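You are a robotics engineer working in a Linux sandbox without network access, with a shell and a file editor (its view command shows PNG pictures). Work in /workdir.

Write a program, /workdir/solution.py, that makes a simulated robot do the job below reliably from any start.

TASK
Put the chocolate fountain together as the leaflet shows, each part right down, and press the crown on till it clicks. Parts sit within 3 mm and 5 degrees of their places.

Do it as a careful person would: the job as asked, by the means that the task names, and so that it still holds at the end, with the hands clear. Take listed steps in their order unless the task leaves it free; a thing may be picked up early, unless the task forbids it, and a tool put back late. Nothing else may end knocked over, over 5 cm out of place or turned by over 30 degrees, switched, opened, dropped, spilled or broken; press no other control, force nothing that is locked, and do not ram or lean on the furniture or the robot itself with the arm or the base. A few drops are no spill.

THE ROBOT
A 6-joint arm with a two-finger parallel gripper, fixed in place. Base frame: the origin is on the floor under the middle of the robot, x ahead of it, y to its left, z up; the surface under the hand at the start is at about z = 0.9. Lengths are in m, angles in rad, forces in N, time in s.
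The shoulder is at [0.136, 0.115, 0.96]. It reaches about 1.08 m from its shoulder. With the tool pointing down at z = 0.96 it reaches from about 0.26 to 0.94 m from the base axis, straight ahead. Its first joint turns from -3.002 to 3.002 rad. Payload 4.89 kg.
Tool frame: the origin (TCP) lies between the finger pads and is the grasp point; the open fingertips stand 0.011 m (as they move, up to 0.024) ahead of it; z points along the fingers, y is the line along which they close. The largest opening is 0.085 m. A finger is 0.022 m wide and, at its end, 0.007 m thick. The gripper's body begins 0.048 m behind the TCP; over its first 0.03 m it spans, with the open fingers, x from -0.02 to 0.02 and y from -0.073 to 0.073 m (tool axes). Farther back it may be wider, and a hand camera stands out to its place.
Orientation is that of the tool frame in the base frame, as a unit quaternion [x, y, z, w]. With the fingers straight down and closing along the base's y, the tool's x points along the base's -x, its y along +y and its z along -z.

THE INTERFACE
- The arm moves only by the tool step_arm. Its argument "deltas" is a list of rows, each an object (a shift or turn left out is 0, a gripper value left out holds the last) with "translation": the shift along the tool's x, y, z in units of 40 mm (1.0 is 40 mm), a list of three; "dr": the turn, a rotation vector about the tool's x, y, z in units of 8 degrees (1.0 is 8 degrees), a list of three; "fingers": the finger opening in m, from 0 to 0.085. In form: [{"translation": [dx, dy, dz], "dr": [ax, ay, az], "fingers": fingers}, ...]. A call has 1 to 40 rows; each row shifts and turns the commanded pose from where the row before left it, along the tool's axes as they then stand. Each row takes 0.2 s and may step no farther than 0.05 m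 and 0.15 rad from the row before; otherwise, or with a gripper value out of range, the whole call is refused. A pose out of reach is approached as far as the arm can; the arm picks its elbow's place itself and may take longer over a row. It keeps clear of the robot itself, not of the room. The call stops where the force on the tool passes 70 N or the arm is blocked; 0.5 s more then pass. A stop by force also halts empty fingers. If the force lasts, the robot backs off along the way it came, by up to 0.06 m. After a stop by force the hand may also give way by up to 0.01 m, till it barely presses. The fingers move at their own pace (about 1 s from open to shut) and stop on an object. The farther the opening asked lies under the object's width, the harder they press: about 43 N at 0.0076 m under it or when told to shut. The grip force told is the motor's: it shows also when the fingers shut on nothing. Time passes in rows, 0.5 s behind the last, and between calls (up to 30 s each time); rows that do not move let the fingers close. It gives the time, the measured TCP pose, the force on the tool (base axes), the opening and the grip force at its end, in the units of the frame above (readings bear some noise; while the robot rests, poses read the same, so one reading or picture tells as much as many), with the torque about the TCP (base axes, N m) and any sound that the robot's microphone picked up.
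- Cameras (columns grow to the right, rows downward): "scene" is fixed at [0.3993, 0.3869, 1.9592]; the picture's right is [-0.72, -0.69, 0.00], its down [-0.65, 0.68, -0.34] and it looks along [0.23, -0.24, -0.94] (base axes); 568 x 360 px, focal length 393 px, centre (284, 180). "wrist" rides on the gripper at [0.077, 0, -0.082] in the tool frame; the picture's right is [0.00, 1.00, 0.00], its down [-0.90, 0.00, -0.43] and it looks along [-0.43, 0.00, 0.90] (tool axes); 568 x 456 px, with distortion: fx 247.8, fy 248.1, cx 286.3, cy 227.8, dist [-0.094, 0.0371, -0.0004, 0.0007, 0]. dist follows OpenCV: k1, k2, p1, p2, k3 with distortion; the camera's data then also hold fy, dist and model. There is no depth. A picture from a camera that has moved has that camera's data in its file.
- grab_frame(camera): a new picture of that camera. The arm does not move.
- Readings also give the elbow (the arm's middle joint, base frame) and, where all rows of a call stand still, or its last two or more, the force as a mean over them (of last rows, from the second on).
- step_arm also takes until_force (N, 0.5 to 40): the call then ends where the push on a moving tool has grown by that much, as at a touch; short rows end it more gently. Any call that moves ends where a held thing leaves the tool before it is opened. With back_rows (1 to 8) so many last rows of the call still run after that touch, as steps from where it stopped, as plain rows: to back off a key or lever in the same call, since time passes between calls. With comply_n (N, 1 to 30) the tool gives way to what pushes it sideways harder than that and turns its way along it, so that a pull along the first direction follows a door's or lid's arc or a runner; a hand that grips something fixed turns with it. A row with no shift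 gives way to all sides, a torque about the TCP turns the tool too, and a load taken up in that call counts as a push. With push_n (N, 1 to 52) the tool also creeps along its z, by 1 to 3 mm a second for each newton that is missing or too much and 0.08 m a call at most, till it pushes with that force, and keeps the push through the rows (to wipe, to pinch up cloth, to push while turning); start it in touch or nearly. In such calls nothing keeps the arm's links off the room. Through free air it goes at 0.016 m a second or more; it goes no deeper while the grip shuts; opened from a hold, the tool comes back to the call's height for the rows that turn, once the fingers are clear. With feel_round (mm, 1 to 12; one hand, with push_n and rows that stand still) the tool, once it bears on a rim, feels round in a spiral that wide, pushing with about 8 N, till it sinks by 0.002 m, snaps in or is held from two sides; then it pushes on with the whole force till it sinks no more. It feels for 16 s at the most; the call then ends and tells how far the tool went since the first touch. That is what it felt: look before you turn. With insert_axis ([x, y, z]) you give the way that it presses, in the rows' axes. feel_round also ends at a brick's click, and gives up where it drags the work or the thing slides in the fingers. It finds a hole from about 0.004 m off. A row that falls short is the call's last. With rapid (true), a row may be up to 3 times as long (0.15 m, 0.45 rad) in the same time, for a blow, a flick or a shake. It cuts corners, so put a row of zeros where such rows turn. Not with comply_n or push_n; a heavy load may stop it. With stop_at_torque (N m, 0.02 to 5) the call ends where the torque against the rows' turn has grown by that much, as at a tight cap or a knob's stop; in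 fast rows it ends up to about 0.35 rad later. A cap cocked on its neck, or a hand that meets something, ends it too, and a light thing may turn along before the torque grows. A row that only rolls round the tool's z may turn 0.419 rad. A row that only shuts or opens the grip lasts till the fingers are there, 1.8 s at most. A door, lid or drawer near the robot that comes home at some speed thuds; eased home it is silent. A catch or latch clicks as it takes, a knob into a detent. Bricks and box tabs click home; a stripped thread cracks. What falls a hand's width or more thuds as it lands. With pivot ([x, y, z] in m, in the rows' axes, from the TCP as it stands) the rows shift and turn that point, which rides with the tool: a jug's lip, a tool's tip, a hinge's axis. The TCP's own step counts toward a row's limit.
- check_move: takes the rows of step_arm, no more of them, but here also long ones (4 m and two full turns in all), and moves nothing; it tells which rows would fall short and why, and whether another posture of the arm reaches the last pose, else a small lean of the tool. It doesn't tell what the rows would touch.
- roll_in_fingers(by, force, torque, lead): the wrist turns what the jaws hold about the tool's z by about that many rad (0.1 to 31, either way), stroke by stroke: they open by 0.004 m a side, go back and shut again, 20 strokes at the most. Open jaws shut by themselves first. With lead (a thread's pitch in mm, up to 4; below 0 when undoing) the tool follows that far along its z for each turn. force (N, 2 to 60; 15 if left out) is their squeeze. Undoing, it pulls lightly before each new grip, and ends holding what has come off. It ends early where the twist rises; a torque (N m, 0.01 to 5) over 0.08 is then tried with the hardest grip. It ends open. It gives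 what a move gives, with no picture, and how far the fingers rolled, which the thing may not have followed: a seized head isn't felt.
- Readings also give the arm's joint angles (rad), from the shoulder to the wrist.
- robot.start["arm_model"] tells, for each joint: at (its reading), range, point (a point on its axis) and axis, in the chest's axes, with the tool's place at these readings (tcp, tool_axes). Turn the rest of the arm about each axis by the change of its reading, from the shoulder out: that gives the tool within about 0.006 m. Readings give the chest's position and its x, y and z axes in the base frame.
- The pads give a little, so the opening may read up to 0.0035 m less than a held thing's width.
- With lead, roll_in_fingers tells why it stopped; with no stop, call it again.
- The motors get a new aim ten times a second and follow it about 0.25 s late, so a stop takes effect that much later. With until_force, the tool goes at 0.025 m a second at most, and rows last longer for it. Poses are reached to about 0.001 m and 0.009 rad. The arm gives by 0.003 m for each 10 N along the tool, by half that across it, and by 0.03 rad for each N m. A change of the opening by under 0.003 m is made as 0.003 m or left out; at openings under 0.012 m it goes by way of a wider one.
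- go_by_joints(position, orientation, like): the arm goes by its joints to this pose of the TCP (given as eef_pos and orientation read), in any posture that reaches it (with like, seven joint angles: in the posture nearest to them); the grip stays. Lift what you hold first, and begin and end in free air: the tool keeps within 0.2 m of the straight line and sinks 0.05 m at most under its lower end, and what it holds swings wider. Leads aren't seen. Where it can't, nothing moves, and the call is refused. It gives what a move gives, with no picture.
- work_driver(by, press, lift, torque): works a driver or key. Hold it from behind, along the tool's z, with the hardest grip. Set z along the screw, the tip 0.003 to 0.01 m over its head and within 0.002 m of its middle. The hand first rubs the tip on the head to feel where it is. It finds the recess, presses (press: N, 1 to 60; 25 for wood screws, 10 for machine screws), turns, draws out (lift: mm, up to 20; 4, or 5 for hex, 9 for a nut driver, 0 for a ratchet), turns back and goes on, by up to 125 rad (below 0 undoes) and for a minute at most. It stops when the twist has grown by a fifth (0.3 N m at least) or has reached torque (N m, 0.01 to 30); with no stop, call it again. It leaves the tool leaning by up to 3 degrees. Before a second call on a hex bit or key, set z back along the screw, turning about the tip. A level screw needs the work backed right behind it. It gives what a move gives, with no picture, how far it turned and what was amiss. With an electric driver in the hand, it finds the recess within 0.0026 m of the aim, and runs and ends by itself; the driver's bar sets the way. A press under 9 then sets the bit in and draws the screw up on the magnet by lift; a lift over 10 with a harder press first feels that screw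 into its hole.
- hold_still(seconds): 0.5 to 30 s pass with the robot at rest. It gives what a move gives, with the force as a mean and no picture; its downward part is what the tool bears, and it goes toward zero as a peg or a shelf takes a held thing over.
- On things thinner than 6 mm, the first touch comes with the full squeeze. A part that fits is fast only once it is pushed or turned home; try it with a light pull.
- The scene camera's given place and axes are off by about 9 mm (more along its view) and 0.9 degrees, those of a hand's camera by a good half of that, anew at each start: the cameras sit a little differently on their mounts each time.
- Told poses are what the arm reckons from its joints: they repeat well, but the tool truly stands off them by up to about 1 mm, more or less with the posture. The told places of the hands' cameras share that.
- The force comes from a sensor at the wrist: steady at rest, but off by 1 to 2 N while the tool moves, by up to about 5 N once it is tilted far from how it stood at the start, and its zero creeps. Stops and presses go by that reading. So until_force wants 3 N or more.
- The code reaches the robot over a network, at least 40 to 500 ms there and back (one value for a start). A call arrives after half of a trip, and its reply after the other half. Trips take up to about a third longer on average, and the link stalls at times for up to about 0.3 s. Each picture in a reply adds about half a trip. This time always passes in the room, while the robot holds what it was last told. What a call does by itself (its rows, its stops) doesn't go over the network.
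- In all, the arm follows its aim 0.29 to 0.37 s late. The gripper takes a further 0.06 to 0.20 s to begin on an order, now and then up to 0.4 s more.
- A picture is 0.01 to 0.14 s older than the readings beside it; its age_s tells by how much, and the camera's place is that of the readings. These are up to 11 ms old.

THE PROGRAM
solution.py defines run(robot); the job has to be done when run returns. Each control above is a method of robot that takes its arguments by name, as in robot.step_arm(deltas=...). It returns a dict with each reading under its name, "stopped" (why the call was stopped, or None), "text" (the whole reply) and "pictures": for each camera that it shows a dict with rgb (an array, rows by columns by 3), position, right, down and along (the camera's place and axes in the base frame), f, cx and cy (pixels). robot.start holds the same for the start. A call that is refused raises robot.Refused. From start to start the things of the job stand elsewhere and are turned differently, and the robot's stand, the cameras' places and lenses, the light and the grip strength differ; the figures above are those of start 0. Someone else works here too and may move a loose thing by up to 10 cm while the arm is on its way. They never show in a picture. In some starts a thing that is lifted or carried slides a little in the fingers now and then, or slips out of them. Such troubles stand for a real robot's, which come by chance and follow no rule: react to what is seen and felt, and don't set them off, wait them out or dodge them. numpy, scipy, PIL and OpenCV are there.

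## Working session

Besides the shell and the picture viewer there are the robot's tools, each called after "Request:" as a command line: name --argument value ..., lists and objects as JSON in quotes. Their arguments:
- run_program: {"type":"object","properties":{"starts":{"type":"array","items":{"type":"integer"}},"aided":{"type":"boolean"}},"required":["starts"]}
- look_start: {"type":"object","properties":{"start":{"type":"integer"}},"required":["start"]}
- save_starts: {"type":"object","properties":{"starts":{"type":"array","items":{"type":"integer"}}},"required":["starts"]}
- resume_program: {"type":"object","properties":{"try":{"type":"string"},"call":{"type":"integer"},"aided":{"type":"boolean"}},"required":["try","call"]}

Start 0 reads:
clock: 0.0
eef_pos: [0.4615, -0.1065, 1.2597]
orientation: [-0.001, 1.0, -0.001, 0.0]
contact_force: [0.0, 0.0, 0.0]
ft_torque: [0.0, 0.0, 0.0]
opening: 0.0853
gripper_force: 0.1
joint angles: [-0.586, -0.187, 0.0, 1.435, 1.25, 1.573, -0.588]
elbow: [-0.002, 0.049, 1.378]
chest position: [-0.0001, -0.0, 0.9601]
chest axes: [[1.0, 0.0, 0.0], [0.0, 1.0, 0.0], [0.0, 0.0, 1.0]]
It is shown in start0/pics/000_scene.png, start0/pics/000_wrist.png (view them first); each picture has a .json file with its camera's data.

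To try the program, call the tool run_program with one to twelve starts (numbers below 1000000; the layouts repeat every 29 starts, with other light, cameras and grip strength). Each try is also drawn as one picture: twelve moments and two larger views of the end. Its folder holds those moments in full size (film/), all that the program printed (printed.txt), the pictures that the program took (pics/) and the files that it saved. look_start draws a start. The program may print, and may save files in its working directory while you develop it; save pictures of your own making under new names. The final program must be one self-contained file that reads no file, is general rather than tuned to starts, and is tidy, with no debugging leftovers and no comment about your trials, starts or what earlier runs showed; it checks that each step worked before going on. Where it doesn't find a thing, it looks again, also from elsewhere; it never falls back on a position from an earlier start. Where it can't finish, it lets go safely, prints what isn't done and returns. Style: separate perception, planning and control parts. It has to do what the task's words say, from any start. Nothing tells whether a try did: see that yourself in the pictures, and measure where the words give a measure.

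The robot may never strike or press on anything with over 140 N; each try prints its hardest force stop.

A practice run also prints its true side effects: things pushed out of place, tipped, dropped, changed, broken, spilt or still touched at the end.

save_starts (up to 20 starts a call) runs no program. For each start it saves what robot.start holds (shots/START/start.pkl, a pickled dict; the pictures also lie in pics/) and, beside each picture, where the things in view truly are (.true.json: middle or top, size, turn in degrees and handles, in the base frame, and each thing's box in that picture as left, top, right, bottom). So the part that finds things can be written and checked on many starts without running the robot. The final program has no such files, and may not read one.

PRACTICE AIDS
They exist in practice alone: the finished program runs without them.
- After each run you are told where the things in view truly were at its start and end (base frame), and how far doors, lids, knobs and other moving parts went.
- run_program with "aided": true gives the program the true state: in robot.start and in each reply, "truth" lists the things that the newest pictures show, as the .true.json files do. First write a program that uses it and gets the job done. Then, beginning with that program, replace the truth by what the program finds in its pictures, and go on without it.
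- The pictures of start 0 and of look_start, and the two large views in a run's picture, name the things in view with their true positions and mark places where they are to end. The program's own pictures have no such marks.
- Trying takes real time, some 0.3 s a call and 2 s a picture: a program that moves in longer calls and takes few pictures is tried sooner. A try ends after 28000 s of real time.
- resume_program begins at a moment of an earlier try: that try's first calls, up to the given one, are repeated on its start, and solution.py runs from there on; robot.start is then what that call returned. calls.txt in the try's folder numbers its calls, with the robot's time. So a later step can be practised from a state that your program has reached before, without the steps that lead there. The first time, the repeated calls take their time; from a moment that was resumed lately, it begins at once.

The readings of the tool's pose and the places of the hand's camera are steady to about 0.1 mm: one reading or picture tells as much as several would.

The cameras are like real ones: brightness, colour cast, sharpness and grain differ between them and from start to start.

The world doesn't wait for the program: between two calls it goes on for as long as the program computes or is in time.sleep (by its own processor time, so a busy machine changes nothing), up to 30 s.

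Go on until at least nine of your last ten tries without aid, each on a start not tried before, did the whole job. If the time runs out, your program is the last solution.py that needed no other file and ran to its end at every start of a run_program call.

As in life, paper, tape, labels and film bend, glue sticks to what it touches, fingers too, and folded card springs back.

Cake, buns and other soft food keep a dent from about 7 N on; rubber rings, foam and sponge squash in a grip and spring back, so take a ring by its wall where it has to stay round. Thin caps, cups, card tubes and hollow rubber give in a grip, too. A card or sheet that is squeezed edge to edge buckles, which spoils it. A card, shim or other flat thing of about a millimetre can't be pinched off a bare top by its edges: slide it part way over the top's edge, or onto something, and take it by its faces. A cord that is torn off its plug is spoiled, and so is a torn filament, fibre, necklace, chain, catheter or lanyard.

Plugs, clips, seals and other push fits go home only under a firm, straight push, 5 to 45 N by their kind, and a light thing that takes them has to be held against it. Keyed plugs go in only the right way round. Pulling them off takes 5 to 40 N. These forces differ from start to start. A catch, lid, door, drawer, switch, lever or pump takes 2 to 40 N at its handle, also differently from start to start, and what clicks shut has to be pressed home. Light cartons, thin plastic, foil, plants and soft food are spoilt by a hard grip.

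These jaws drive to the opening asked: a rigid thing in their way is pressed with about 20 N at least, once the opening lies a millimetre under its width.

```bash
cd /workdir; ls -laR . | head -50; cat start0/pics/*.json; nproc; free -g; python3 -c "import cv2, scipy, numpy; print(cv2.__version__, scipy.__version__, numpy.__version__)"; python3 --version
```

```text
.:
total 16
drwxr-xr-x  4 agent agent 4096 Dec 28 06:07 .
drwxr-xr-x 22 root  root  4096 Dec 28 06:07 ..
drwxr-xr-x  2 agent agent 4096 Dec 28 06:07 pics
drwxr-xr-x  3 agent agent 4096 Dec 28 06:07 start0

./pics:
total 8
drwxr-xr-x 2 agent agent 4096 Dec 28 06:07 .
drwxr-xr-x 4 agent agent 4096 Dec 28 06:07 ..

./start0:
total 12
drwxr-xr-x 3 agent agent 4096 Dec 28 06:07 .
drwxr-xr-x 4 agent agent 4096 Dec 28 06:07 ..
drwxr-xr-x 2 agent agent 4096 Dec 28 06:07 pics

./start0/pics:
total 668
drwxr-xr-x 2 agent agent   4096 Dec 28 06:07 .
drwxr-xr-x 3 agent agent   4096 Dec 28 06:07 ..
-rw-r--r-- 1 agent agent    197 Jan  1  1970 000_scene.json
-rw-r--r-- 1 agent agent 365400 Jan  1  1970 000_scene.png
-rw-r--r-- 1 agent agent    276 Jan  1  1970 000_wrist.json
-rw-r--r-- 1 agent agent 296113 Jan  1  1970 000_wrist.png
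{"position": [0.3993, 0.3869, 1.9592], "right": [-0.7206, -0.6934, 0.0], "down": [-0.6524, 0.678, -0.3386], "along": [0.2348, -0.244, -0.9409], "f": 392.8, "cx": 284.0, "cy": 180.0, "age_s": 0.079}{"position": [0.3851, -0.1064, 1.3409], "right": [-0.0011, 1.0, -0.0009], "down": [0.9027, 0.0013, 0.4302], "along": [0.4302, -0.0004, -0.9027], "f": 247.8, "cx": 286.3, "cy": 227.8, "fy": 248.1, "dist": [-0.094, 0.0371, -0.0004, 0.0007, 0], "model": "radial", "age_s": 0.027}2
               total        used        free      shared  buff/cache   available
Mem:               3           0           3           0           0           3
Swap:              0           0           0
4.12.0 1.16.1 2.3.5
Python 3.13.15
```

View /workdir/start0/pics/000_scene.png

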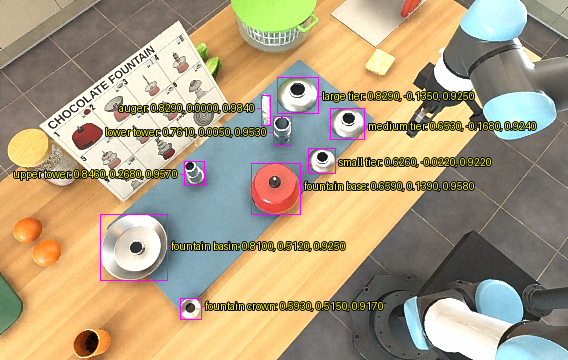

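View /workdir/start0/pics/000_wrist.png

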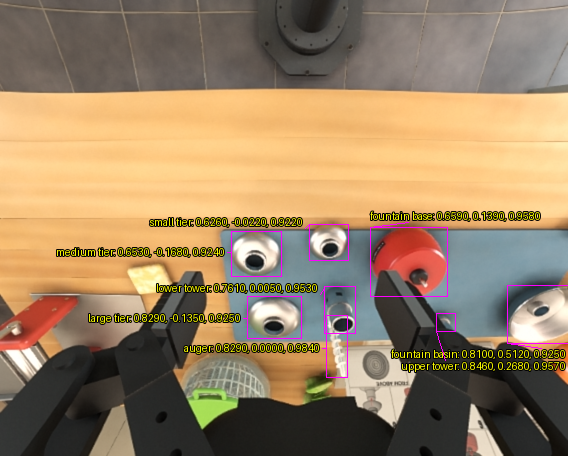

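Request:
save_starts --starts '[0,1,2,3,4,5,6,7,8,9,10,11,12,13,14,15,16,17,18,19]'

```text
shots/0: start.pkl, pics/000_scene.true.json, pics/000_wrist.true.json
shots/1: start.pkl, pics/000_scene.true.json, pics/000_wrist.true.json
shots/2: start.pkl, pics/000_scene.true.json, pics/000_wrist.true.json
shots/3: start.pkl, pics/000_scene.true.json, pics/000_wrist.true.json
shots/4: start.pkl, pics/000_scene.true.json, pics/000_wrist.true.json
shots/5: start.pkl, pics/000_scene.true.json, pics/000_wrist.true.json
shots/6: start.pkl, pics/000_scene.true.json, pics/000_wrist.true.json
shots/7: start.pkl, pics/000_scene.true.json, pics/000_wrist.true.json
shots/8: start.pkl, pics/000_scene.true.json, pics/000_wrist.true.json
shots/9: start.pkl, pics/000_scene.true.json, pics/000_wrist.true.json
shots/10: start.pkl, pics/000_scene.true.json, pics/000_wrist.true.json
shots/11: start.pkl, pics/000_scene.true.json, pics/000_wrist.true.json
shots/12: start.pkl, pics/000_scene.true.json, pics/000_wrist.true.json
shots/13: start.pkl, pics/000_scene.true.json, pics/000_wrist.true.json
shots/14: start.pkl, pics/000_scene.true.json, pics/000_wrist.true.json
shots/15: start.pkl, pics/000_scene.true.json, pics/000_wrist.true.json
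shots/16: start.pkl, pics/000_scene.true.json, pics/000_wrist.true.json
shots/17: start.pkl, pics/000_scene.true.json, pics/000_wrist.true.json
shots/18: start.pkl, pics/000_scene.true.json, pics/000_wrist.true.json
shots/19: start.pkl, pics/000_scene.true.json, pics/000_wrist.true.json
```

Request:
look_start --start 1

```text
clock: 0.0
eef_pos: [0.3287, 0.301, 1.2108]
orientation: [0.0, 1.0, 0.0, 0.0]
contact_force: [0.0, 0.0, 0.0]
ft_torque: [0.0, 0.0, 0.0]
opening: 0.0851
gripper_force: 0.0
joint angles: [0.504, -0.244, 0.0, 1.607, 1.363, 1.571, 0.504]
elbow: [-0.0331, -0.044, 1.372]
chest position: [0.0, 0.0001, 0.9599]
chest axes: [[1.0, 0.0, 0.0], [0.0, 1.0, 0.0], [0.0, 0.0, 1.0]]
pictures: runs/002_start1/pics/000_scene.png, runs/002_start1/pics/000_wrist.png
```

```bash
cd /workdir; ls -R shots/0 runs; cat shots/0/pics/000_scene.true.json; echo; python3 -c "
import pickle
s=pickle.load(open('shots/0/start.pkl','rb'))
for k,v in s.items():
    if k=='pictures':
        for c,p in v.items(): print(c,{a:(b if a!='rgb' else b.shape) for a,b in p.items()})
    else: print(k,v)
"
```

```text
runs:
002_start1

runs/002_start1:
pics

runs/002_start1/pics:
000_scene.json
000_scene.png
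000_wrist.json
000_wrist.png

shots/0:
pics
start.pkl

shots/0/pics:
000_scene.json
000_scene.png
000_scene.true.json
000_wrist.json
000_wrist.png
000_wrist.true.json
{"time_s": 0.0, "things": [{"name": "fountain base", "centre": [0.659, 0.139, 0.958], "size": [0.14, 0.14, 0.101], "yaw": -18.0, "tilt": 0, "foot_top_z": [0.908, 1.009], "box": [251, 163, 300, 214]}, {"name": "fountain basin", "centre": [0.81, 0.512, 0.925], "size": [0.174, 0.174, 0.035], "yaw": 8.0, "tilt": 0, "foot_top_z": [0.908, 0.943], "box": [100, 214, 167, 280]}, {"name": "auger", "centre": [0.829, 0.0, 0.984], "size": [0.02, 0.02, 0.152], "yaw": -90.0, "tilt": 0, "foot_top_z": [0.908, 1.06], "box": [261, 95, 270, 125]}, {"name": "lower tower", "centre": [0.761, 0.005, 0.953], "size": [0.052, 0.052, 0.09], "yaw": 84.0, "tilt": 0, "foot_top_z": [0.908, 0.998], "box": [273, 116, 291, 145]}, {"name": "upper tower", "centre": [0.846, 0.268, 0.957], "size": [0.046, 0.046, 0.098], "yaw": 32.0, "tilt": 0, "foot_top_z": [0.908, 1.006], "box": [184, 161, 204, 185]}, {"name": "large tier", "centre": [0.829, -0.135, 0.925], "size": [0.128, 0.128, 0.035], "yaw": -90.0, "tilt": 0, "foot_top_z": [0.908, 0.943], "box": [277, 77, 318, 113]}, {"name": "medium tier", "centre": [0.653, -0.168, 0.924], "size": [0.104, 0.104, 0.032], "yaw": 95.0, "tilt": 0, "foot_top_z": [0.908, 0.94], "box": [330, 108, 364, 139]}, {"name": "small tier", "centre": [0.626, -0.022, 0.922], "size": [0.08, 0.08, 0.029], "yaw": 158.0, "tilt": 0, "foot_top_z": [0.908, 0.937], "box": [308, 148, 335, 173]}, {"name": "fountain crown", "centre": [0.593, 0.515, 0.917], "size": [0.052, 0.052, 0.022], "yaw": -55.0, "tilt": 21, "foot_top_z": [0.894, 0.94], "box": [180, 298, 201, 319]}]}
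stopped None
text clock: 0.0
eef_pos: [0.4615, -0.1065, 1.2597]
orientation: [-0.001, 1.0, -0.001, 0.0]
contact_force: [0.0, 0.0, 0.0]
ft_torque: [0.0, 0.0, 0.0]
opening: 0.0853
gripper_force: 0.1
joint angles: [-0.586, -0.187, 0.0, 1.435, 1.25, 1.573, -0.588]
elbow: [-0.002, 0.049, 1.378]
chest position: [-0.0001, -0.0, 0.9601]
chest axes: [[1.0, 0.0, 0.0], [0.0, 1.0, 0.0], [0.0, 0.0, 1.0]]
clock 0.0
eef_pos [0.4615, -0.1065, 1.2597]
orientation [-0.001, 1.0, -0.001, 0.0]
contact_force [0.0, 0.0, 0.0]
ft_torque [0.0, 0.0, 0.0]
opening 0.0853
gripper_force 0.1
joint angles [-0.586, -0.187, 0.0, 1.435, 1.25, 1.573, -0.588]
elbow [-0.002, 0.049, 1.378]
chest position [-0.0001, -0.0, 0.9601]
chest axes [[1.0, 0.0, 0.0], [0.0, 1.0, 0.0], [0.0, 0.0, 1.0]]
scene {'position': array([0.3993, 0.3869, 1.9592]), 'right': array([-0.7206, -0.6934,  0.    ]), 'down': array([-0.6524,  0.678 , -0.3386]), 'along': array([ 0.2348, -0.244 , -0.9409]), 'f': 392.8, 'cx': 284.0, 'cy': 180.0, 'age_s': 0.079, 'rgb': (360, 568, 3)}
wrist {'position': array([ 0.3851, -0.1064,  1.3409]), 'right': array([-1.1e-03,  1.0e+00, -9.0e-04]), 'down': array([0.9027, 0.0013, 0.4302]), 'along': array([ 4.302e-01, -4.000e-04, -9.027e-01]), 'f': 247.8, 'cx': 286.3, 'cy': 227.8, 'fy': 248.1, 'dist': array([-0.094 ,  0.0371, -0.0004,  0.0007,  0.    ]), 'model': 'radial', 'age_s': 0.027, 'rgb': (456, 568, 3)}
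arm_model {'at': [-0.58661, -0.18623, 0.0, 1.43484, 1.25, 1.57254, -0.58765], 'range': [[-2.96706, 2.96706], [-1.65806, 1.95477], [0.0, 0.0], [0.03491, 2.86234], [-1.15192, 4.76475], [-2.96706, 2.96706], [-3.05433, 3.05433]], 'point': [[0.06, 0.0, 0.0], [0.1364, 0.1149, 0.0], [0.1364, 0.1149, 0.0], [-0.0016, 0.0494, 0.4177], [0.308, -0.1565, 0.5417], [0.3783, -0.0507, 0.5417], [0.4616, -0.1063, 0.4419]], 'axis': [[0.0, 0.0, 1.0], [0.5536, 0.8328, 0.0], [0.0, 0.0, 0.0], [0.5536, 0.8328, 0.0], [-0.5536, -0.8328, 0.0], [-0.8328, 0.5536, -0.0013], [0.0001, -0.0022, -1.0]], 'slides': [False, False, False, False, False, False, False], 'tcp': [0.4616, -0.1066, 0.2998], 'tool_axes': [[-1.0, -0.0009, -0.0001], [-0.0009, 1.0, -0.0022], [0.0001, -0.0022, -1.0]]}
```

View /workdir/runs/002_start1/pics/000_scene.png

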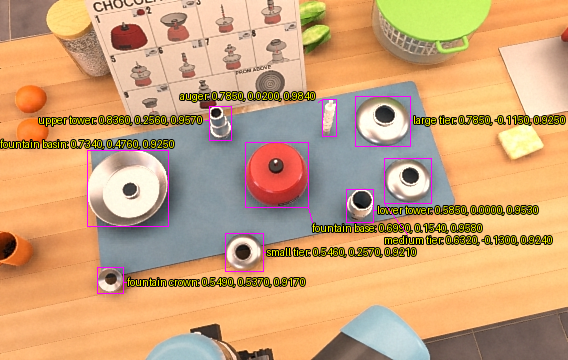

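Request:
save_starts --starts '[20,21,22,23,24,25,26,27,28,29,30,31,32,33,34,35,36,37,38,39]'

```text
shots/20: start.pkl, pics/000_scene.true.json, pics/000_wrist.true.json
shots/21: start.pkl, pics/000_scene.true.json, pics/000_wrist.true.json
shots/22: start.pkl, pics/000_scene.true.json, pics/000_wrist.true.json
shots/23: start.pkl, pics/000_scene.true.json, pics/000_wrist.true.json
shots/24: start.pkl, pics/000_scene.true.json, pics/000_wrist.true.json
shots/25: start.pkl, pics/000_scene.true.json, pics/000_wrist.true.json
shots/26: start.pkl, pics/000_scene.true.json, pics/000_wrist.true.json
shots/27: start.pkl, pics/000_scene.true.json, pics/000_wrist.true.json
shots/28: start.pkl, pics/000_scene.true.json, pics/000_wrist.true.json
shots/29: start.pkl, pics/000_scene.true.json, pics/000_wrist.true.json
shots/30: start.pkl, pics/000_scene.true.json, pics/000_wrist.true.json
shots/31: start.pkl, pics/000_scene.true.json, pics/000_wrist.true.json
shots/32: start.pkl, pics/000_scene.true.json, pics/000_wrist.true.json
shots/33: start.pkl, pics/000_scene.true.json, pics/000_wrist.true.json
shots/34: start.pkl, pics/000_scene.true.json, pics/000_wrist.true.json
shots/35: start.pkl, pics/000_scene.true.json, pics/000_wrist.true.json
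shots/36: start.pkl, pics/000_scene.true.json, pics/000_wrist.true.json
shots/37: start.pkl, pics/000_scene.true.json, pics/000_wrist.true.json
shots/38: start.pkl, pics/000_scene.true.json, pics/000_wrist.true.json
shots/39: start.pkl, pics/000_scene.true.json, pics/000_wrist.true.json
```

```bash
cd /workdir; mkdir -p tmp; python3 -c "
import json,pickle
import numpy as np
for s in range(20):
    t=json.load(open(f'shots/{s}/pics/000_scene.true.json'))['things']
    w=json.load(open(f'shots/{s}/pics/000_wrist.true.json'))['things']
    d={x['name']:x for x in w}; d.update({x['name']:x for x in t})
    st=pickle.load(open(f'shots/{s}/start.pkl','rb'))
    print(s,st['eef_pos'],st['pictures']['scene']['position'],st['pictures']['scene']['f'],st['pictures']['scene']['rgb'].shape,len(t),len(w))
    for k,x in d.items(): print('   ',k,x['centre'],x['size'],x['yaw'],x['tilt'],x['foot_top_z'])
"
```

```text
0 [0.4615, -0.1065, 1.2597] [0.3993 0.3869 1.9592] 392.8 (360, 568, 3) 9 9
    fountain base [0.659, 0.139, 0.958] [0.14, 0.14, 0.101] -18.0 0 [0.908, 1.009]
    fountain basin [0.81, 0.512, 0.925] [0.174, 0.174, 0.035] 8.0 0 [0.908, 0.943]
    auger [0.829, 0.0, 0.984] [0.02, 0.02, 0.152] -90.0 0 [0.908, 1.06]
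    lower tower [0.761, 0.005, 0.953] [0.052, 0.052, 0.09] 84.0 0 [0.908, 0.998]
    upper tower [0.846, 0.268, 0.957] [0.046, 0.046, 0.098] 32.0 0 [0.908, 1.006]
    large tier [0.829, -0.135, 0.925] [0.128, 0.128, 0.035] -90.0 0 [0.908, 0.943]
    medium tier [0.653, -0.168, 0.924] [0.104, 0.104, 0.032] 95.0 0 [0.908, 0.94]
    small tier [0.626, -0.022, 0.922] [0.08, 0.08, 0.029] 158.0 0 [0.908, 0.937]
    fountain crown [0.593, 0.515, 0.917] [0.052, 0.052, 0.022] -55.0 21 [0.894, 0.94]
1 [0.3287, 0.301, 1.2108] [0.3311 0.2113 1.9622] 494.5 (360, 568, 3) 9 9
    fountain base [0.699, 0.154, 0.958] [0.14, 0.14, 0.101] -78.0 0 [0.908, 1.009]
    fountain basin [0.734, 0.476, 0.925] [0.174, 0.174, 0.035] -178.0 0 [0.908, 0.943]
    auger [0.785, 0.02, 0.984] [0.02, 0.02, 0.152] -90.0 0 [0.908, 1.06]
    lower tower [0.585, 0.0, 0.953] [0.052, 0.052, 0.09] 148.0 0 [0.908, 0.998]
    upper tower [0.836, 0.256, 0.957] [0.046, 0.046, 0.098] -156.0 0 [0.908, 1.006]
    large tier [0.785, -0.115, 0.925] [0.128, 0.128, 0.035] -90.0 0 [0.908, 0.943]
    medium tier [0.632, -0.13, 0.924] [0.104, 0.104, 0.032] -132.0 0 [0.908, 0.94]
    small tier [0.546, 0.257, 0.921] [0.08, 0.08, 0.029] -79.0 10 [0.899, 0.944]
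    fountain crown [0.549, 0.537, 0.917] [0.052, 0.052, 0.022] -79.0 23 [0.895, 0.94]
2 [0.4246, 0.2119, 1.2251] [ 0.398  -0.0642  1.9721] 392.0 (360, 568, 3) 9 9
    fountain base [0.66, 0.182, 0.956] [0.14, 0.14, 0.101] -3.0 5 [0.898, 1.013]
    fountain basin [0.856, 0.439, 0.925] [0.174, 0.174, 0.035] -90.0 0 [0.908, 0.943]
    auger [0.88, 0.019, 0.984] [0.02, 0.02, 0.152] -90.0 0 [0.908, 1.06]
    lower tower [0.826, 0.081, 0.953] [0.052, 0.052, 0.09] 12.0 0 [0.908, 0.998]
    upper tower [0.701, 0.41, 0.957] [0.046, 0.046, 0.098] -90.0 0 [0.908, 1.006]
    large tier [0.876, -0.158, 0.925] [0.128, 0.128, 0.035] 28.0 0 [0.908, 0.943]
    medium tier [0.682, -0.122, 0.924] [0.104, 0.104, 0.032] 27.0 0 [0.908, 0.94]
    small tier [0.89, 0.277, 0.922] [0.08, 0.08, 0.029] 101.0 0 [0.908, 0.937]
    fountain crown [0.676, 0.527, 0.919] [0.052, 0.052, 0.022] 61.0 0 [0.908, 0.93]
3 [0.5016, 0.0472, 1.2443] [0.2388 0.2447 1.9576] 490.6 (360, 568, 3) 9 9
    fountain base [0.724, 0.236, 0.958] [0.14, 0.14, 0.101] 82.0 0 [0.908, 1.009]
    fountain basin [0.78, 0.583, 0.925] [0.174, 0.174, 0.035] 5.0 0 [0.908, 0.943]
    auger [0.785, 0.12, 0.984] [0.02, 0.02, 0.152] -90.0 0 [0.908, 1.06]
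    lower tower [0.711, 0.097, 0.953] [0.052, 0.052, 0.09] 7.0 0 [0.908, 0.998]
    upper tower [0.581, 0.526, 0.957] [0.046, 0.046, 0.098] 95.0 0 [0.908, 1.006]
    large tier [0.769, -0.069, 0.925] [0.128, 0.128, 0.035] -89.0 0 [0.908, 0.943]
    medium tier [0.592, -0.022, 0.924] [0.104, 0.104, 0.032] 75.0 0 [0.908, 0.94]
    small tier [0.615, 0.41, 0.922] [0.08, 0.08, 0.029] -90.0 0 [0.908, 0.937]
    fountain crown [0.596, 0.608, 0.919] [0.052, 0.052, 0.022] -119.0 0 [0.908, 0.93]
4 [0.4294, 0.0836, 1.2031] [0.3289 0.1868 1.9976] 453.1 (360, 568, 3) 9 9
    fountain base [0.713, 0.249, 0.958] [0.14, 0.14, 0.101] -90.0 0 [0.908, 1.009]
    fountain basin [0.731, 0.628, 0.925] [0.174, 0.174, 0.035] -64.0 0 [0.908, 0.943]
    auger [0.829, 0.1, 0.984] [0.02, 0.02, 0.152] -90.0 0 [0.908, 1.06]
    lower tower [0.648, 0.129, 0.953] [0.052, 0.052, 0.09] 31.0 0 [0.908, 0.998]
    upper tower [0.629, 0.469, 0.957] [0.046, 0.046, 0.098] 170.0 0 [0.908, 1.006]
    large tier [0.838, -0.064, 0.925] [0.128, 0.128, 0.035] 90.0 0 [0.908, 0.943]
    medium tier [0.68, -0.067, 0.924] [0.104, 0.104, 0.032] 136.0 0 [0.908, 0.94]
    small tier [0.657, 0.389, 0.922] [0.08, 0.08, 0.029] -90.0 0 [0.908, 0.937]
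    fountain crown [0.847, 0.381, 0.919] [0.052, 0.052, 0.022] 178.0 0 [0.908, 0.93]
5 [0.4249, 0.1427, 1.218] [0.5026 0.3036 1.9992] 457.6 (360, 568, 3) 9 9
    fountain base [0.609, 0.281, 0.955] [0.14, 0.14, 0.101] 176.0 6 [0.897, 1.013]
    fountain basin [0.81, 0.54, 0.925] [0.174, 0.174, 0.035] -90.0 0 [0.908, 0.943]
    auger [0.835, 0.12, 0.984] [0.02, 0.02, 0.152] -90.0 0 [0.908, 1.06]
    lower tower [0.898, 0.225, 0.953] [0.052, 0.052, 0.09] 87.0 0 [0.908, 0.998]
    upper tower [0.813, 0.307, 0.957] [0.046, 0.046, 0.098] 67.0 0 [0.908, 1.006]
    large tier [0.827, 0.006, 0.925] [0.128, 0.128, 0.035] 83.0 0 [0.908, 0.943]
    medium tier [0.593, -0.039, 0.923] [0.104, 0.104, 0.032] 12.0 8 [0.899, 0.946]
    small tier [0.624, 0.114, 0.922] [0.08, 0.08, 0.029] 100.0 0 [0.908, 0.937]
    fountain crown [0.663, 0.643, 0.919] [0.052, 0.052, 0.022] 106.0 0 [0.908, 0.93]
6 [0.4615, -0.1089, 1.2406] [0.5252 0.373  1.9805] 378.6 (360, 568, 3) 9 9
    fountain base [0.847, 0.218, 0.958] [0.14, 0.14, 0.101] -15.0 0 [0.908, 1.009]
    fountain basin [0.851, 0.476, 0.925] [0.174, 0.174, 0.035] 14.0 0 [0.908, 0.943]
    auger [0.885, 0.02, 0.984] [0.02, 0.02, 0.152] -90.0 0 [0.908, 1.06]
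    lower tower [0.794, 0.001, 0.953] [0.052, 0.052, 0.09] 12.0 0 [0.908, 0.998]
    upper tower [0.672, 0.42, 0.957] [0.046, 0.046, 0.098] -144.0 0 [0.908, 1.006]
    large tier [0.885, -0.115, 0.925] [0.128, 0.128, 0.035] -90.0 0 [0.908, 0.943]
    medium tier [0.735, -0.138, 0.924] [0.104, 0.104, 0.032] 171.0 0 [0.908, 0.94]
    small tier [0.674, 0.308, 0.922] [0.08, 0.08, 0.029] -115.0 0 [0.908, 0.937]
    fountain crown [0.68, 0.532, 0.919] [0.052, 0.052, 0.022] 165.0 0 [0.908, 0.93]
7 [0.3635, 0.2744, 1.2603] [0.4971 0.4531 1.9869] 385.1 (360, 568, 3) 9 9
    fountain base [0.677, 0.33, 0.958] [0.14, 0.14, 0.101] -110.0 0 [0.908, 1.009]
    fountain basin [0.802, 0.629, 0.925] [0.174, 0.174, 0.035] -91.0 0 [0.908, 0.943]
    auger [0.821, 0.209, 0.984] [0.02, 0.02, 0.152] -91.0 0 [0.908, 1.06]
    lower tower [0.752, 0.489, 0.953] [0.052, 0.052, 0.09] -168.0 0 [0.908, 0.998]
    upper tower [0.647, 0.601, 0.957] [0.046, 0.046, 0.098] -91.0 0 [0.908, 1.006]
    large tier [0.819, 0.074, 0.925] [0.128, 0.128, 0.035] -91.0 0 [0.908, 0.943]
    medium tier [0.651, 0.135, 0.924] [0.104, 0.104, 0.032] -86.0 0 [0.908, 0.94]
    small tier [0.655, 0.501, 0.922] [0.08, 0.08, 0.029] -91.0 0 [0.908, 0.937]
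    fountain crown [0.611, 0.698, 0.919] [0.052, 0.052, 0.022] -156.0 0 [0.908, 0.93]
8 [0.4564, 0.1493, 1.2789] [0.383  0.4715 1.9855] 473.9 (360, 568, 3) 9 9
    fountain base [0.758, 0.276, 0.958] [0.14, 0.14, 0.101] -99.0 0 [0.908, 1.009]
    fountain basin [0.744, 0.605, 0.925] [0.174, 0.174, 0.035] -173.0 0 [0.908, 0.943]
    auger [0.785, 0.07, 0.984] [0.02, 0.02, 0.152] -90.0 0 [0.908, 1.06]
    lower tower [0.49, 0.084, 0.925] [0.052, 0.052, 0.09] -98.0 87 [0.89, 0.959]
    upper tower [0.83, 0.436, 0.957] [0.046, 0.046, 0.098] -3.0 0 [0.908, 1.006]
    large tier [0.785, -0.065, 0.925] [0.128, 0.128, 0.035] -90.0 0 [0.908, 0.943]
    medium tier [0.611, -0.049, 0.924] [0.104, 0.104, 0.032] 47.0 0 [0.908, 0.94]
    small tier [0.572, 0.335, 0.922] [0.08, 0.08, 0.029] -121.0 0 [0.908, 0.937]
    fountain crown [0.606, 0.618, 0.917] [0.052, 0.052, 0.022] 9.0 20 [0.896, 0.937]
9 [0.4842, -0.2823, 1.1847] [0.4821 0.1952 1.9525] 354.5 (360, 568, 3) 10 10
    fountain base [0.669, 0.086, 0.958] [0.14, 0.14, 0.101] -101.0 0 [0.908, 1.009]
    fountain basin [0.81, 0.39, 0.925] [0.174, 0.174, 0.035] -90.0 0 [0.908, 0.943]
    auger [0.835, -0.03, 0.984] [0.02, 0.02, 0.152] -90.0 0 [0.908, 1.06]
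    lower tower [0.894, 0.143, 0.953] [0.052, 0.052, 0.09] -140.0 0 [0.908, 0.998]
    upper tower [0.512, 0.362, 0.92] [0.046, 0.046, 0.098] 84.0 95 [0.887, 0.952]
    large tier [0.828, -0.119, 0.925] [0.128, 0.128, 0.035] -180.0 0 [0.908, 0.943]
    medium tier [0.674, -0.123, 0.924] [0.104, 0.104, 0.032] 84.0 0 [0.908, 0.94]
    small tier [0.665, 0.26, 0.922] [0.08, 0.08, 0.029] -90.0 0 [0.908, 0.937]
    fountain crown [0.607, 0.462, 0.919] [0.052, 0.052, 0.022] 90.0 0 [0.908, 0.93]
    pasta dough piece [0.72, -0.46, 0.908] [0.085, 0.07, 0.016] 100.0 0 [0.9, 0.916]
10 [0.463, -0.1028, 1.2792] [ 0.5447 -0.0307  1.9661] 428.8 (360, 568, 3) 9 9
    fountain base [0.73, 0.16, 0.958] [0.14, 0.14, 0.101] 167.0 0 [0.908, 1.009]
    fountain basin [0.86, 0.44, 0.925] [0.174, 0.174, 0.035] -90.0 0 [0.908, 0.943]
    auger [0.885, 0.02, 0.984] [0.02, 0.02, 0.152] -90.0 0 [0.908, 1.06]
    lower tower [0.889, 0.267, 0.953] [0.052, 0.052, 0.09] 109.0 0 [0.908, 0.998]
    upper tower [0.727, 0.393, 0.957] [0.046, 0.046, 0.098] 16.0 0 [0.908, 1.006]
    large tier [0.83, -0.101, 0.925] [0.128, 0.128, 0.035] -33.0 0 [0.908, 0.943]
    medium tier [0.648, -0.101, 0.923] [0.104, 0.104, 0.032] -2.0 8 [0.9, 0.947]
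    small tier [0.715, 0.31, 0.922] [0.08, 0.08, 0.029] -90.0 0 [0.908, 0.937]
    fountain crown [0.728, 0.515, 0.919] [0.052, 0.052, 0.022] 175.0 0 [0.908, 0.93]
11 [0.3699, 0.3041, 1.2057] [0.4643 0.5187 1.955 ] 404.5 (360, 568, 3) 9 9
    fountain base [0.834, 0.234, 0.958] [0.14, 0.14, 0.101] -73.0 0 [0.908, 1.009]
    fountain basin [0.86, 0.54, 0.925] [0.174, 0.174, 0.035] -90.0 0 [0.908, 0.943]
    auger [0.885, 0.12, 0.984] [0.02, 0.02, 0.152] -90.0 0 [0.908, 1.06]
    lower tower [0.687, 0.127, 0.953] [0.052, 0.052, 0.09] -180.0 0 [0.908, 0.998]
    upper tower [0.705, 0.51, 0.957] [0.046, 0.046, 0.098] -90.0 0 [0.908, 1.006]
    large tier [0.799, -0.102, 0.925] [0.128, 0.128, 0.035] -4.0 0 [0.908, 0.943]
    medium tier [0.649, 0.004, 0.923] [0.104, 0.104, 0.032] 165.0 9 [0.898, 0.949]
    small tier [0.695, 0.412, 0.922] [0.08, 0.08, 0.029] 26.0 0 [0.908, 0.937]
    fountain crown [0.68, 0.615, 0.919] [0.052, 0.052, 0.022] -54.0 0 [0.908, 0.93]
12 [0.4698, 0.15, 1.2009] [0.4467 0.1384 1.9707] 429.6 (360, 568, 3) 10 10
    fountain base [0.604, 0.156, 0.955] [0.14, 0.14, 0.101] -80.0 6 [0.897, 1.013]
    fountain basin [0.81, 0.44, 0.925] [0.174, 0.174, 0.035] -90.0 0 [0.908, 0.943]
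    auger [0.835, 0.02, 0.984] [0.02, 0.02, 0.152] -90.0 0 [0.908, 1.06]
    lower tower [0.623, -0.003, 0.953] [0.052, 0.052, 0.09] -39.0 0 [0.908, 0.998]
    upper tower [0.611, 0.41, 0.957] [0.046, 0.046, 0.098] 104.0 0 [0.908, 1.006]
    large tier [0.835, -0.115, 0.925] [0.128, 0.128, 0.035] -90.0 0 [0.908, 0.943]
    medium tier [0.643, -0.164, 0.924] [0.104, 0.104, 0.032] -90.0 0 [0.908, 0.94]
    small tier [0.871, 0.139, 0.922] [0.08, 0.08, 0.029] -71.0 0 [0.908, 0.937]
    fountain crown [0.675, 0.497, 0.919] [0.052, 0.052, 0.022] 114.0 0 [0.908, 0.93]
    blue draining board [0.765, 0.17, 0.912] [0.78, 0.32, 0.024] -90.0 0 [0.9, 0.924]
13 [0.3376, 0.1913, 1.2408] [0.5504 0.2681 2.0198] 366.1 (360, 568, 3) 9 9
    fountain base [0.698, 0.114, 0.958] [0.14, 0.14, 0.101] 168.0 0 [0.908, 1.009]
    fountain basin [0.865, 0.484, 0.925] [0.174, 0.174, 0.035] -90.0 0 [0.908, 0.943]
    auger [0.86, 0.01, 0.984] [0.02, 0.02, 0.152] -90.0 0 [0.908, 1.06]
    lower tower [0.869, 0.086, 0.953] [0.052, 0.052, 0.09] 35.0 0 [0.908, 0.998]
    upper tower [0.73, 0.28, 0.957] [0.046, 0.046, 0.098] 156.0 0 [0.908, 1.006]
    large tier [0.864, -0.135, 0.925] [0.128, 0.128, 0.035] 11.0 0 [0.908, 0.943]
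    medium tier [0.691, -0.209, 0.924] [0.104, 0.104, 0.032] 158.0 0 [0.908, 0.94]
    small tier [0.904, 0.274, 0.922] [0.08, 0.08, 0.029] 106.0 0 [0.908, 0.937]
    fountain crown [0.687, 0.562, 0.916] [0.052, 0.052, 0.022] 133.0 16 [0.895, 0.937]
14 [0.4041, 0.1882, 1.277] [0.4    0.313  1.9494] 371.3 (360, 568, 3) 9 9
    fountain base [0.719, 0.058, 0.958] [0.14, 0.14, 0.101] -108.0 0 [0.908, 1.009]
    fountain basin [0.86, 0.39, 0.925] [0.174, 0.174, 0.035] -90.0 0 [0.908, 0.943]
    auger [0.885, -0.03, 0.984] [0.02, 0.02, 0.152] -90.0 0 [0.908, 1.06]
    lower tower [0.893, 0.108, 0.953] [0.052, 0.052, 0.09] -171.0 0 [0.908, 0.998]
    upper tower [0.663, 0.376, 0.957] [0.046, 0.046, 0.098] -80.0 0 [0.908, 1.006]
    large tier [0.874, -0.195, 0.925] [0.128, 0.128, 0.035] 78.0 0 [0.908, 0.943]
    medium tier [0.676, -0.146, 0.924] [0.104, 0.104, 0.032] 157.0 0 [0.908, 0.94]
    small tier [0.675, 0.293, 0.922] [0.08, 0.08, 0.029] -176.0 0 [0.908, 0.937]
    fountain crown [0.705, 0.45, 0.919] [0.052, 0.052, 0.022] 90.0 0 [0.908, 0.93]
15 [0.4781, -0.2742, 1.2279] [0.3439 0.3005 1.9658] 424.4 (360, 568, 3) 10 10
    fountain base [0.643, 0.155, 0.958] [0.14, 0.14, 0.101] -169.0 0 [0.908, 1.009]
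    fountain basin [0.773, 0.435, 0.925] [0.174, 0.174, 0.035] -177.0 0 [0.908, 0.943]
    auger [0.785, 0.02, 0.984] [0.02, 0.02, 0.152] -90.0 0 [0.908, 1.06]
    lower tower [0.673, 0.013, 0.953] [0.052, 0.052, 0.09] -26.0 0 [0.908, 0.998]
    upper tower [0.715, 0.292, 0.957] [0.046, 0.046, 0.098] -136.0 0 [0.908, 1.006]
    large tier [0.779, -0.149, 0.925] [0.128, 0.128, 0.035] 113.0 0 [0.908, 0.943]
    medium tier [0.56, -0.18, 0.922] [0.104, 0.104, 0.032] 27.0 7 [0.899, 0.946]
    small tier [0.615, 0.31, 0.922] [0.08, 0.08, 0.029] -90.0 0 [0.908, 0.937]
    fountain crown [0.548, 0.499, 0.917] [0.052, 0.052, 0.022] -62.0 20 [0.894, 0.94]
    pasta dough piece [0.67, -0.41, 0.908] [0.085, 0.07, 0.016] 100.0 0 [0.9, 0.916]
16 [0.5482, 0.0571, 1.1777] [0.5372 0.0461 2.0111] 459.1 (360, 568, 3) 10 10
    fountain base [0.764, 0.118, 0.958] [0.14, 0.14, 0.101] -91.0 0 [0.908, 1.009]
    fountain basin [0.85, 0.453, 0.925] [0.174, 0.174, 0.035] 91.0 0 [0.908, 0.943]
    auger [0.878, -0.033, 0.984] [0.02, 0.02, 0.152] -91.0 0 [0.908, 1.06]
    lower tower [0.755, 0.007, 0.953] [0.052, 0.052, 0.09] -180.0 0 [0.908, 0.998]
    upper tower [0.681, 0.475, 0.957] [0.046, 0.046, 0.098] 114.0 0 [0.908, 1.006]
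    large tier [0.858, -0.21, 0.925] [0.128, 0.128, 0.035] 180.0 0 [0.908, 0.943]
    medium tier [0.682, -0.126, 0.924] [0.104, 0.104, 0.032] -176.0 0 [0.908, 0.94]
    small tier [0.791, 0.258, 0.922] [0.08, 0.08, 0.029] -153.0 0 [0.908, 0.937]
    fountain crown [0.908, 0.25, 0.919] [0.052, 0.052, 0.022] -135.0 0 [0.908, 0.93]
    blue draining board [0.809, 0.118, 0.912] [0.78, 0.32, 0.024] -91.0 0 [0.9, 0.924]
17 [0.4898, 0.0434, 1.2399] [0.424  0.2598 1.986 ] 394.3 (360, 568, 3) 9 9
    fountain base [0.761, 0.218, 0.958] [0.14, 0.14, 0.101] 92.0 0 [0.908, 1.009]
    fountain basin [0.855, 0.422, 0.925] [0.174, 0.174, 0.035] 9.0 0 [0.908, 0.943]
    auger [0.88, -0.024, 0.984] [0.02, 0.02, 0.152] -90.0 0 [0.908, 1.06]
    lower tower [0.895, 0.059, 0.953] [0.052, 0.052, 0.09] 29.0 0 [0.908, 0.998]
    upper tower [0.677, 0.364, 0.957] [0.046, 0.046, 0.098] -15.0 0 [0.908, 1.006]
    large tier [0.868, -0.188, 0.925] [0.128, 0.128, 0.035] 150.0 0 [0.908, 0.943]
    medium tier [0.71, -0.212, 0.924] [0.104, 0.104, 0.032] 85.0 0 [0.908, 0.94]
    small tier [0.896, 0.231, 0.922] [0.08, 0.08, 0.029] -95.0 0 [0.908, 0.937]
    fountain crown [0.693, 0.477, 0.919] [0.052, 0.052, 0.022] -104.0 0 [0.908, 0.93]
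18 [0.5191, -0.2112, 1.1886] [0.3793 0.3995 1.9745] 488.5 (360, 568, 3) 10 10
    fountain base [0.596, 0.231, 0.955] [0.14, 0.14, 0.101] 90.0 6 [0.898, 1.012]
    fountain basin [0.797, 0.603, 0.925] [0.174, 0.174, 0.035] 91.0 0 [0.908, 0.943]
    auger [0.835, 0.07, 0.984] [0.02, 0.02, 0.152] -90.0 0 [0.908, 1.06]
    lower tower [0.651, 0.061, 0.953] [0.052, 0.052, 0.09] 85.0 0 [0.908, 0.998]
    upper tower [0.84, 0.252, 0.957] [0.046, 0.046, 0.098] 4.0 0 [0.908, 1.006]
    large tier [0.835, -0.065, 0.925] [0.128, 0.128, 0.035] -90.0 0 [0.908, 0.943]
    medium tier [0.626, -0.035, 0.924] [0.104, 0.104, 0.032] 87.0 0 [0.908, 0.94]
    small tier [0.773, 0.443, 0.922] [0.08, 0.08, 0.029] -27.0 0 [0.908, 0.937]
    fountain crown [0.634, 0.461, 0.919] [0.052, 0.052, 0.022] 133.0 0 [0.908, 0.93]
    pasta dough piece [0.72, -0.36, 0.908] [0.085, 0.07, 0.016] 100.0 0 [0.9, 0.916]
19 [0.4666, 0.0867, 1.2245] [0.5005 0.2053 2.0015] 362.8 (360, 568, 3) 10 10
    fountain base [0.805, 0.211, 0.958] [0.14, 0.14, 0.101] -151.0 0 [0.908, 1.009]
    fountain basin [0.81, 0.44, 0.925] [0.174, 0.174, 0.035] -90.0 0 [0.908, 0.943]
    auger [0.835, 0.02, 0.984] [0.02, 0.02, 0.152] -90.0 0 [0.908, 1.06]
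    lower tower [0.647, 0.007, 0.953] [0.052, 0.052, 0.09] -25.0 0 [0.908, 0.998]
    upper tower [0.626, 0.467, 0.957] [0.046, 0.046, 0.098] -89.0 0 [0.908, 1.006]
    large tier [0.835, -0.115, 0.925] [0.128, 0.128, 0.035] -90.0 0 [0.908, 0.943]
    medium tier [0.641, -0.14, 0.924] [0.104, 0.104, 0.032] 175.0 0 [0.908, 0.94]
    small tier [0.619, 0.312, 0.922] [0.08, 0.08, 0.029] -138.0 0 [0.908, 0.937]
    fountain crown [0.657, 0.546, 0.919] [0.052, 0.052, 0.022] 104.0 0 [0.908, 0.93]
    blue draining board [0.765, 0.17, 0.912] [0.78, 0.32, 0.024] -90.0 0 [0.9, 0.924]
```

```bash
cd /workdir; cat > tmp/tab.py <<'E'
import json,pickle,sys
import numpy as np
names=['fountain base','fountain basin','auger','lower tower','upper tower','large tier','medium tier','small tier','fountain crown']
for s in range(int(sys.argv[1]),int(sys.argv[2])):
    t=json.load(open(f'shots/{s}/pics/000_scene.true.json'))['things']
    w=json.load(open(f'shots/{s}/pics/000_wrist.true.json'))['things']
    d={x['name']:x for x in w}; d.update({x['name']:x for x in t})
    print(s,' '.join((f"({d[n]['centre'][0]:.2f},{d[n]['centre'][1]:.2f}"+(f",T{d[n]['tilt']}" if d[n]['tilt'] else '')+')') if n in d else '---' for n in names),[k for k in d if k not in names])
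E
python3 tmp/tab.py 0 40
python3 -c "
import cv2,pickle,numpy as np
ims=[]
for s in range(12):
    st=pickle.load(open(f'shots/{s}/start.pkl','rb'))
    ims.append(st['pictures']['scene']['rgb'][:,:,::-1])
cv2.imwrite('tmp/m0.png',np.vstack([np.hstack(ims[i*3:i*3+3]) for i in range(4)]))
st=pickle.load(open(f'shots/1/start.pkl','rb'))
im=st['pictures']['scene']['rgb'][:,:,::-1]
cv2.imwrite('tmp/a.png',cv2.resize(im,None,fx=3,fy=3,interpolation=cv2.INTER_CUBIC))
"
```

```text
0 (0.66,0.14) (0.81,0.51) (0.83,0.00) (0.76,0.01) (0.85,0.27) (0.83,-0.14) (0.65,-0.17) (0.63,-0.02) (0.59,0.52,T21) []
1 (0.70,0.15) (0.73,0.48) (0.79,0.02) (0.58,0.00) (0.84,0.26) (0.79,-0.12) (0.63,-0.13) (0.55,0.26,T10) (0.55,0.54,T23) []
2 (0.66,0.18,T5) (0.86,0.44) (0.88,0.02) (0.83,0.08) (0.70,0.41) (0.88,-0.16) (0.68,-0.12) (0.89,0.28) (0.68,0.53) []
3 (0.72,0.24) (0.78,0.58) (0.79,0.12) (0.71,0.10) (0.58,0.53) (0.77,-0.07) (0.59,-0.02) (0.61,0.41) (0.60,0.61) []
4 (0.71,0.25) (0.73,0.63) (0.83,0.10) (0.65,0.13) (0.63,0.47) (0.84,-0.06) (0.68,-0.07) (0.66,0.39) (0.85,0.38) []
5 (0.61,0.28,T6) (0.81,0.54) (0.83,0.12) (0.90,0.23) (0.81,0.31) (0.83,0.01) (0.59,-0.04,T8) (0.62,0.11) (0.66,0.64) []
6 (0.85,0.22) (0.85,0.48) (0.89,0.02) (0.79,0.00) (0.67,0.42) (0.89,-0.12) (0.73,-0.14) (0.67,0.31) (0.68,0.53) []
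7 (0.68,0.33) (0.80,0.63) (0.82,0.21) (0.75,0.49) (0.65,0.60) (0.82,0.07) (0.65,0.14) (0.66,0.50) (0.61,0.70) []
8 (0.76,0.28) (0.74,0.60) (0.79,0.07) (0.49,0.08,T87) (0.83,0.44) (0.79,-0.07) (0.61,-0.05) (0.57,0.34) (0.61,0.62,T20) []
9 (0.67,0.09) (0.81,0.39) (0.83,-0.03) (0.89,0.14) (0.51,0.36,T95) (0.83,-0.12) (0.67,-0.12) (0.67,0.26) (0.61,0.46) ['pasta dough piece']
10 (0.73,0.16) (0.86,0.44) (0.89,0.02) (0.89,0.27) (0.73,0.39) (0.83,-0.10) (0.65,-0.10,T8) (0.71,0.31) (0.73,0.52) []
11 (0.83,0.23) (0.86,0.54) (0.89,0.12) (0.69,0.13) (0.70,0.51) (0.80,-0.10) (0.65,0.00,T9) (0.69,0.41) (0.68,0.61) []
12 (0.60,0.16,T6) (0.81,0.44) (0.83,0.02) (0.62,-0.00) (0.61,0.41) (0.83,-0.12) (0.64,-0.16) (0.87,0.14) (0.68,0.50) ['blue draining board']
13 (0.70,0.11) (0.86,0.48) (0.86,0.01) (0.87,0.09) (0.73,0.28) (0.86,-0.14) (0.69,-0.21) (0.90,0.27) (0.69,0.56,T16) []
14 (0.72,0.06) (0.86,0.39) (0.89,-0.03) (0.89,0.11) (0.66,0.38) (0.87,-0.20) (0.68,-0.15) (0.68,0.29) (0.70,0.45) []
15 (0.64,0.15) (0.77,0.43) (0.79,0.02) (0.67,0.01) (0.71,0.29) (0.78,-0.15) (0.56,-0.18,T7) (0.61,0.31) (0.55,0.50,T20) ['pasta dough piece']
16 (0.76,0.12) (0.85,0.45) (0.88,-0.03) (0.76,0.01) (0.68,0.47) (0.86,-0.21) (0.68,-0.13) (0.79,0.26) (0.91,0.25) ['blue draining board']
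17 (0.76,0.22) (0.85,0.42) (0.88,-0.02) (0.90,0.06) (0.68,0.36) (0.87,-0.19) (0.71,-0.21) (0.90,0.23) (0.69,0.48) []
18 (0.60,0.23,T6) (0.80,0.60) (0.83,0.07) (0.65,0.06) (0.84,0.25) (0.83,-0.07) (0.63,-0.04) (0.77,0.44) (0.63,0.46) ['pasta dough piece']
19 (0.81,0.21) (0.81,0.44) (0.83,0.02) (0.65,0.01) (0.63,0.47) (0.83,-0.12) (0.64,-0.14) (0.62,0.31) (0.66,0.55) ['blue draining board']
20 (0.77,0.26) (0.76,0.59) (0.79,0.07) (0.67,0.01) (0.59,0.24) (0.79,-0.07) (0.60,-0.11) (0.59,0.34) (0.57,0.44) []
21 (0.73,0.23) (0.70,0.53) (0.73,0.02) (0.53,0.24) (0.41,0.36,T95) (0.73,-0.12) (0.55,-0.13) (0.54,0.12) (0.52,0.56,T21) ['blue draining board']
22 (0.69,0.32) (0.81,0.54) (0.83,0.12) (0.76,0.11) (0.86,0.38) (0.83,-0.01) (0.63,-0.01) (0.89,0.29) (0.61,0.54) []
23 (0.77,0.22) (0.87,0.52) (0.89,0.07) (0.61,0.19,T87) (0.82,0.33) (0.89,-0.07) (0.68,0.02) (0.67,0.43) (0.67,0.58) []
24 (0.61,0.25) (0.73,0.64) (0.73,0.12) (0.56,-0.08) (0.59,0.65) (0.70,0.01) (0.51,0.02) (0.75,0.43) (0.51,0.64) ['blue draining board']
25 (0.77,0.26) (0.81,0.57) (0.83,0.12) (0.61,0.23) (0.52,0.52,T95) (0.83,0.01) (0.63,0.00) (0.84,0.42) (0.61,0.65,T19) []
26 (0.59,0.14) (0.76,0.44) (0.79,0.02) (0.80,0.23) (0.61,0.41) (0.77,-0.19) (0.55,-0.15,T8) (0.56,0.31) (0.57,0.50) []
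27 (0.85,0.22) (0.87,0.50) (0.89,0.02) (0.72,-0.05) (0.70,0.41) (0.88,-0.18) (0.69,-0.20,T9) (0.68,0.32) (0.65,0.56,T16) ['blue draining board']
28 (0.72,0.17) (0.81,0.44) (0.83,0.02) (0.87,0.10) (0.86,0.27) (0.83,-0.12) (0.61,-0.13) (0.65,0.32) (0.65,0.56) ['pasta dough piece']
29 (0.66,0.14) (0.81,0.51) (0.83,0.00) (0.76,0.01) (0.85,0.27) (0.83,-0.14) (0.65,-0.17) (0.63,-0.02) (0.59,0.52,T21) []
30 (0.70,0.15) (0.73,0.48) (0.79,0.02) (0.58,0.00) (0.84,0.26) (0.79,-0.12) (0.63,-0.13) (0.55,0.26,T10) (0.55,0.54,T23) ['blue draining board']
31 (0.66,0.18,T5) (0.86,0.44) (0.88,0.02) (0.83,0.08) (0.70,0.41) (0.88,-0.16) (0.68,-0.12) (0.89,0.28) (0.68,0.53) []
32 (0.72,0.24) (0.78,0.58) (0.79,0.12) (0.71,0.10) (0.58,0.53) (0.77,-0.07) (0.59,-0.02) (0.61,0.41) (0.60,0.61) []
33 (0.71,0.25) (0.73,0.63) (0.83,0.10) (0.65,0.13) (0.63,0.47) (0.84,-0.06) (0.68,-0.07) (0.66,0.39) (0.85,0.38) []
34 (0.61,0.28,T6) (0.81,0.54) (0.83,0.12) (0.90,0.23) (0.81,0.31) (0.83,0.01) (0.59,-0.04,T8) (0.62,0.11) (0.66,0.64) []
35 (0.85,0.22) (0.85,0.48) (0.89,0.02) (0.79,0.00) (0.67,0.42) (0.89,-0.12) (0.73,-0.14) (0.67,0.31) (0.68,0.53) []
36 (0.68,0.33) (0.80,0.63) (0.82,0.21) (0.75,0.49) (0.65,0.60) (0.82,0.07) (0.65,0.14) (0.66,0.50) (0.61,0.70) []
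37 (0.76,0.28) (0.74,0.60) (0.79,0.07) (0.49,0.08,T87) (0.83,0.44) (0.79,-0.07) (0.61,-0.05) (0.57,0.34) (0.61,0.62,T20) []
38 (0.67,0.09) (0.81,0.39) (0.83,-0.03) (0.89,0.14) (0.51,0.36,T95) (0.83,-0.12) (0.67,-0.12) (0.67,0.26) (0.61,0.46) []
39 (0.73,0.16) (0.86,0.44) (0.89,0.02) (0.89,0.27) (0.73,0.39) (0.83,-0.10) (0.65,-0.10,T8) (0.71,0.31) (0.73,0.52) []
```

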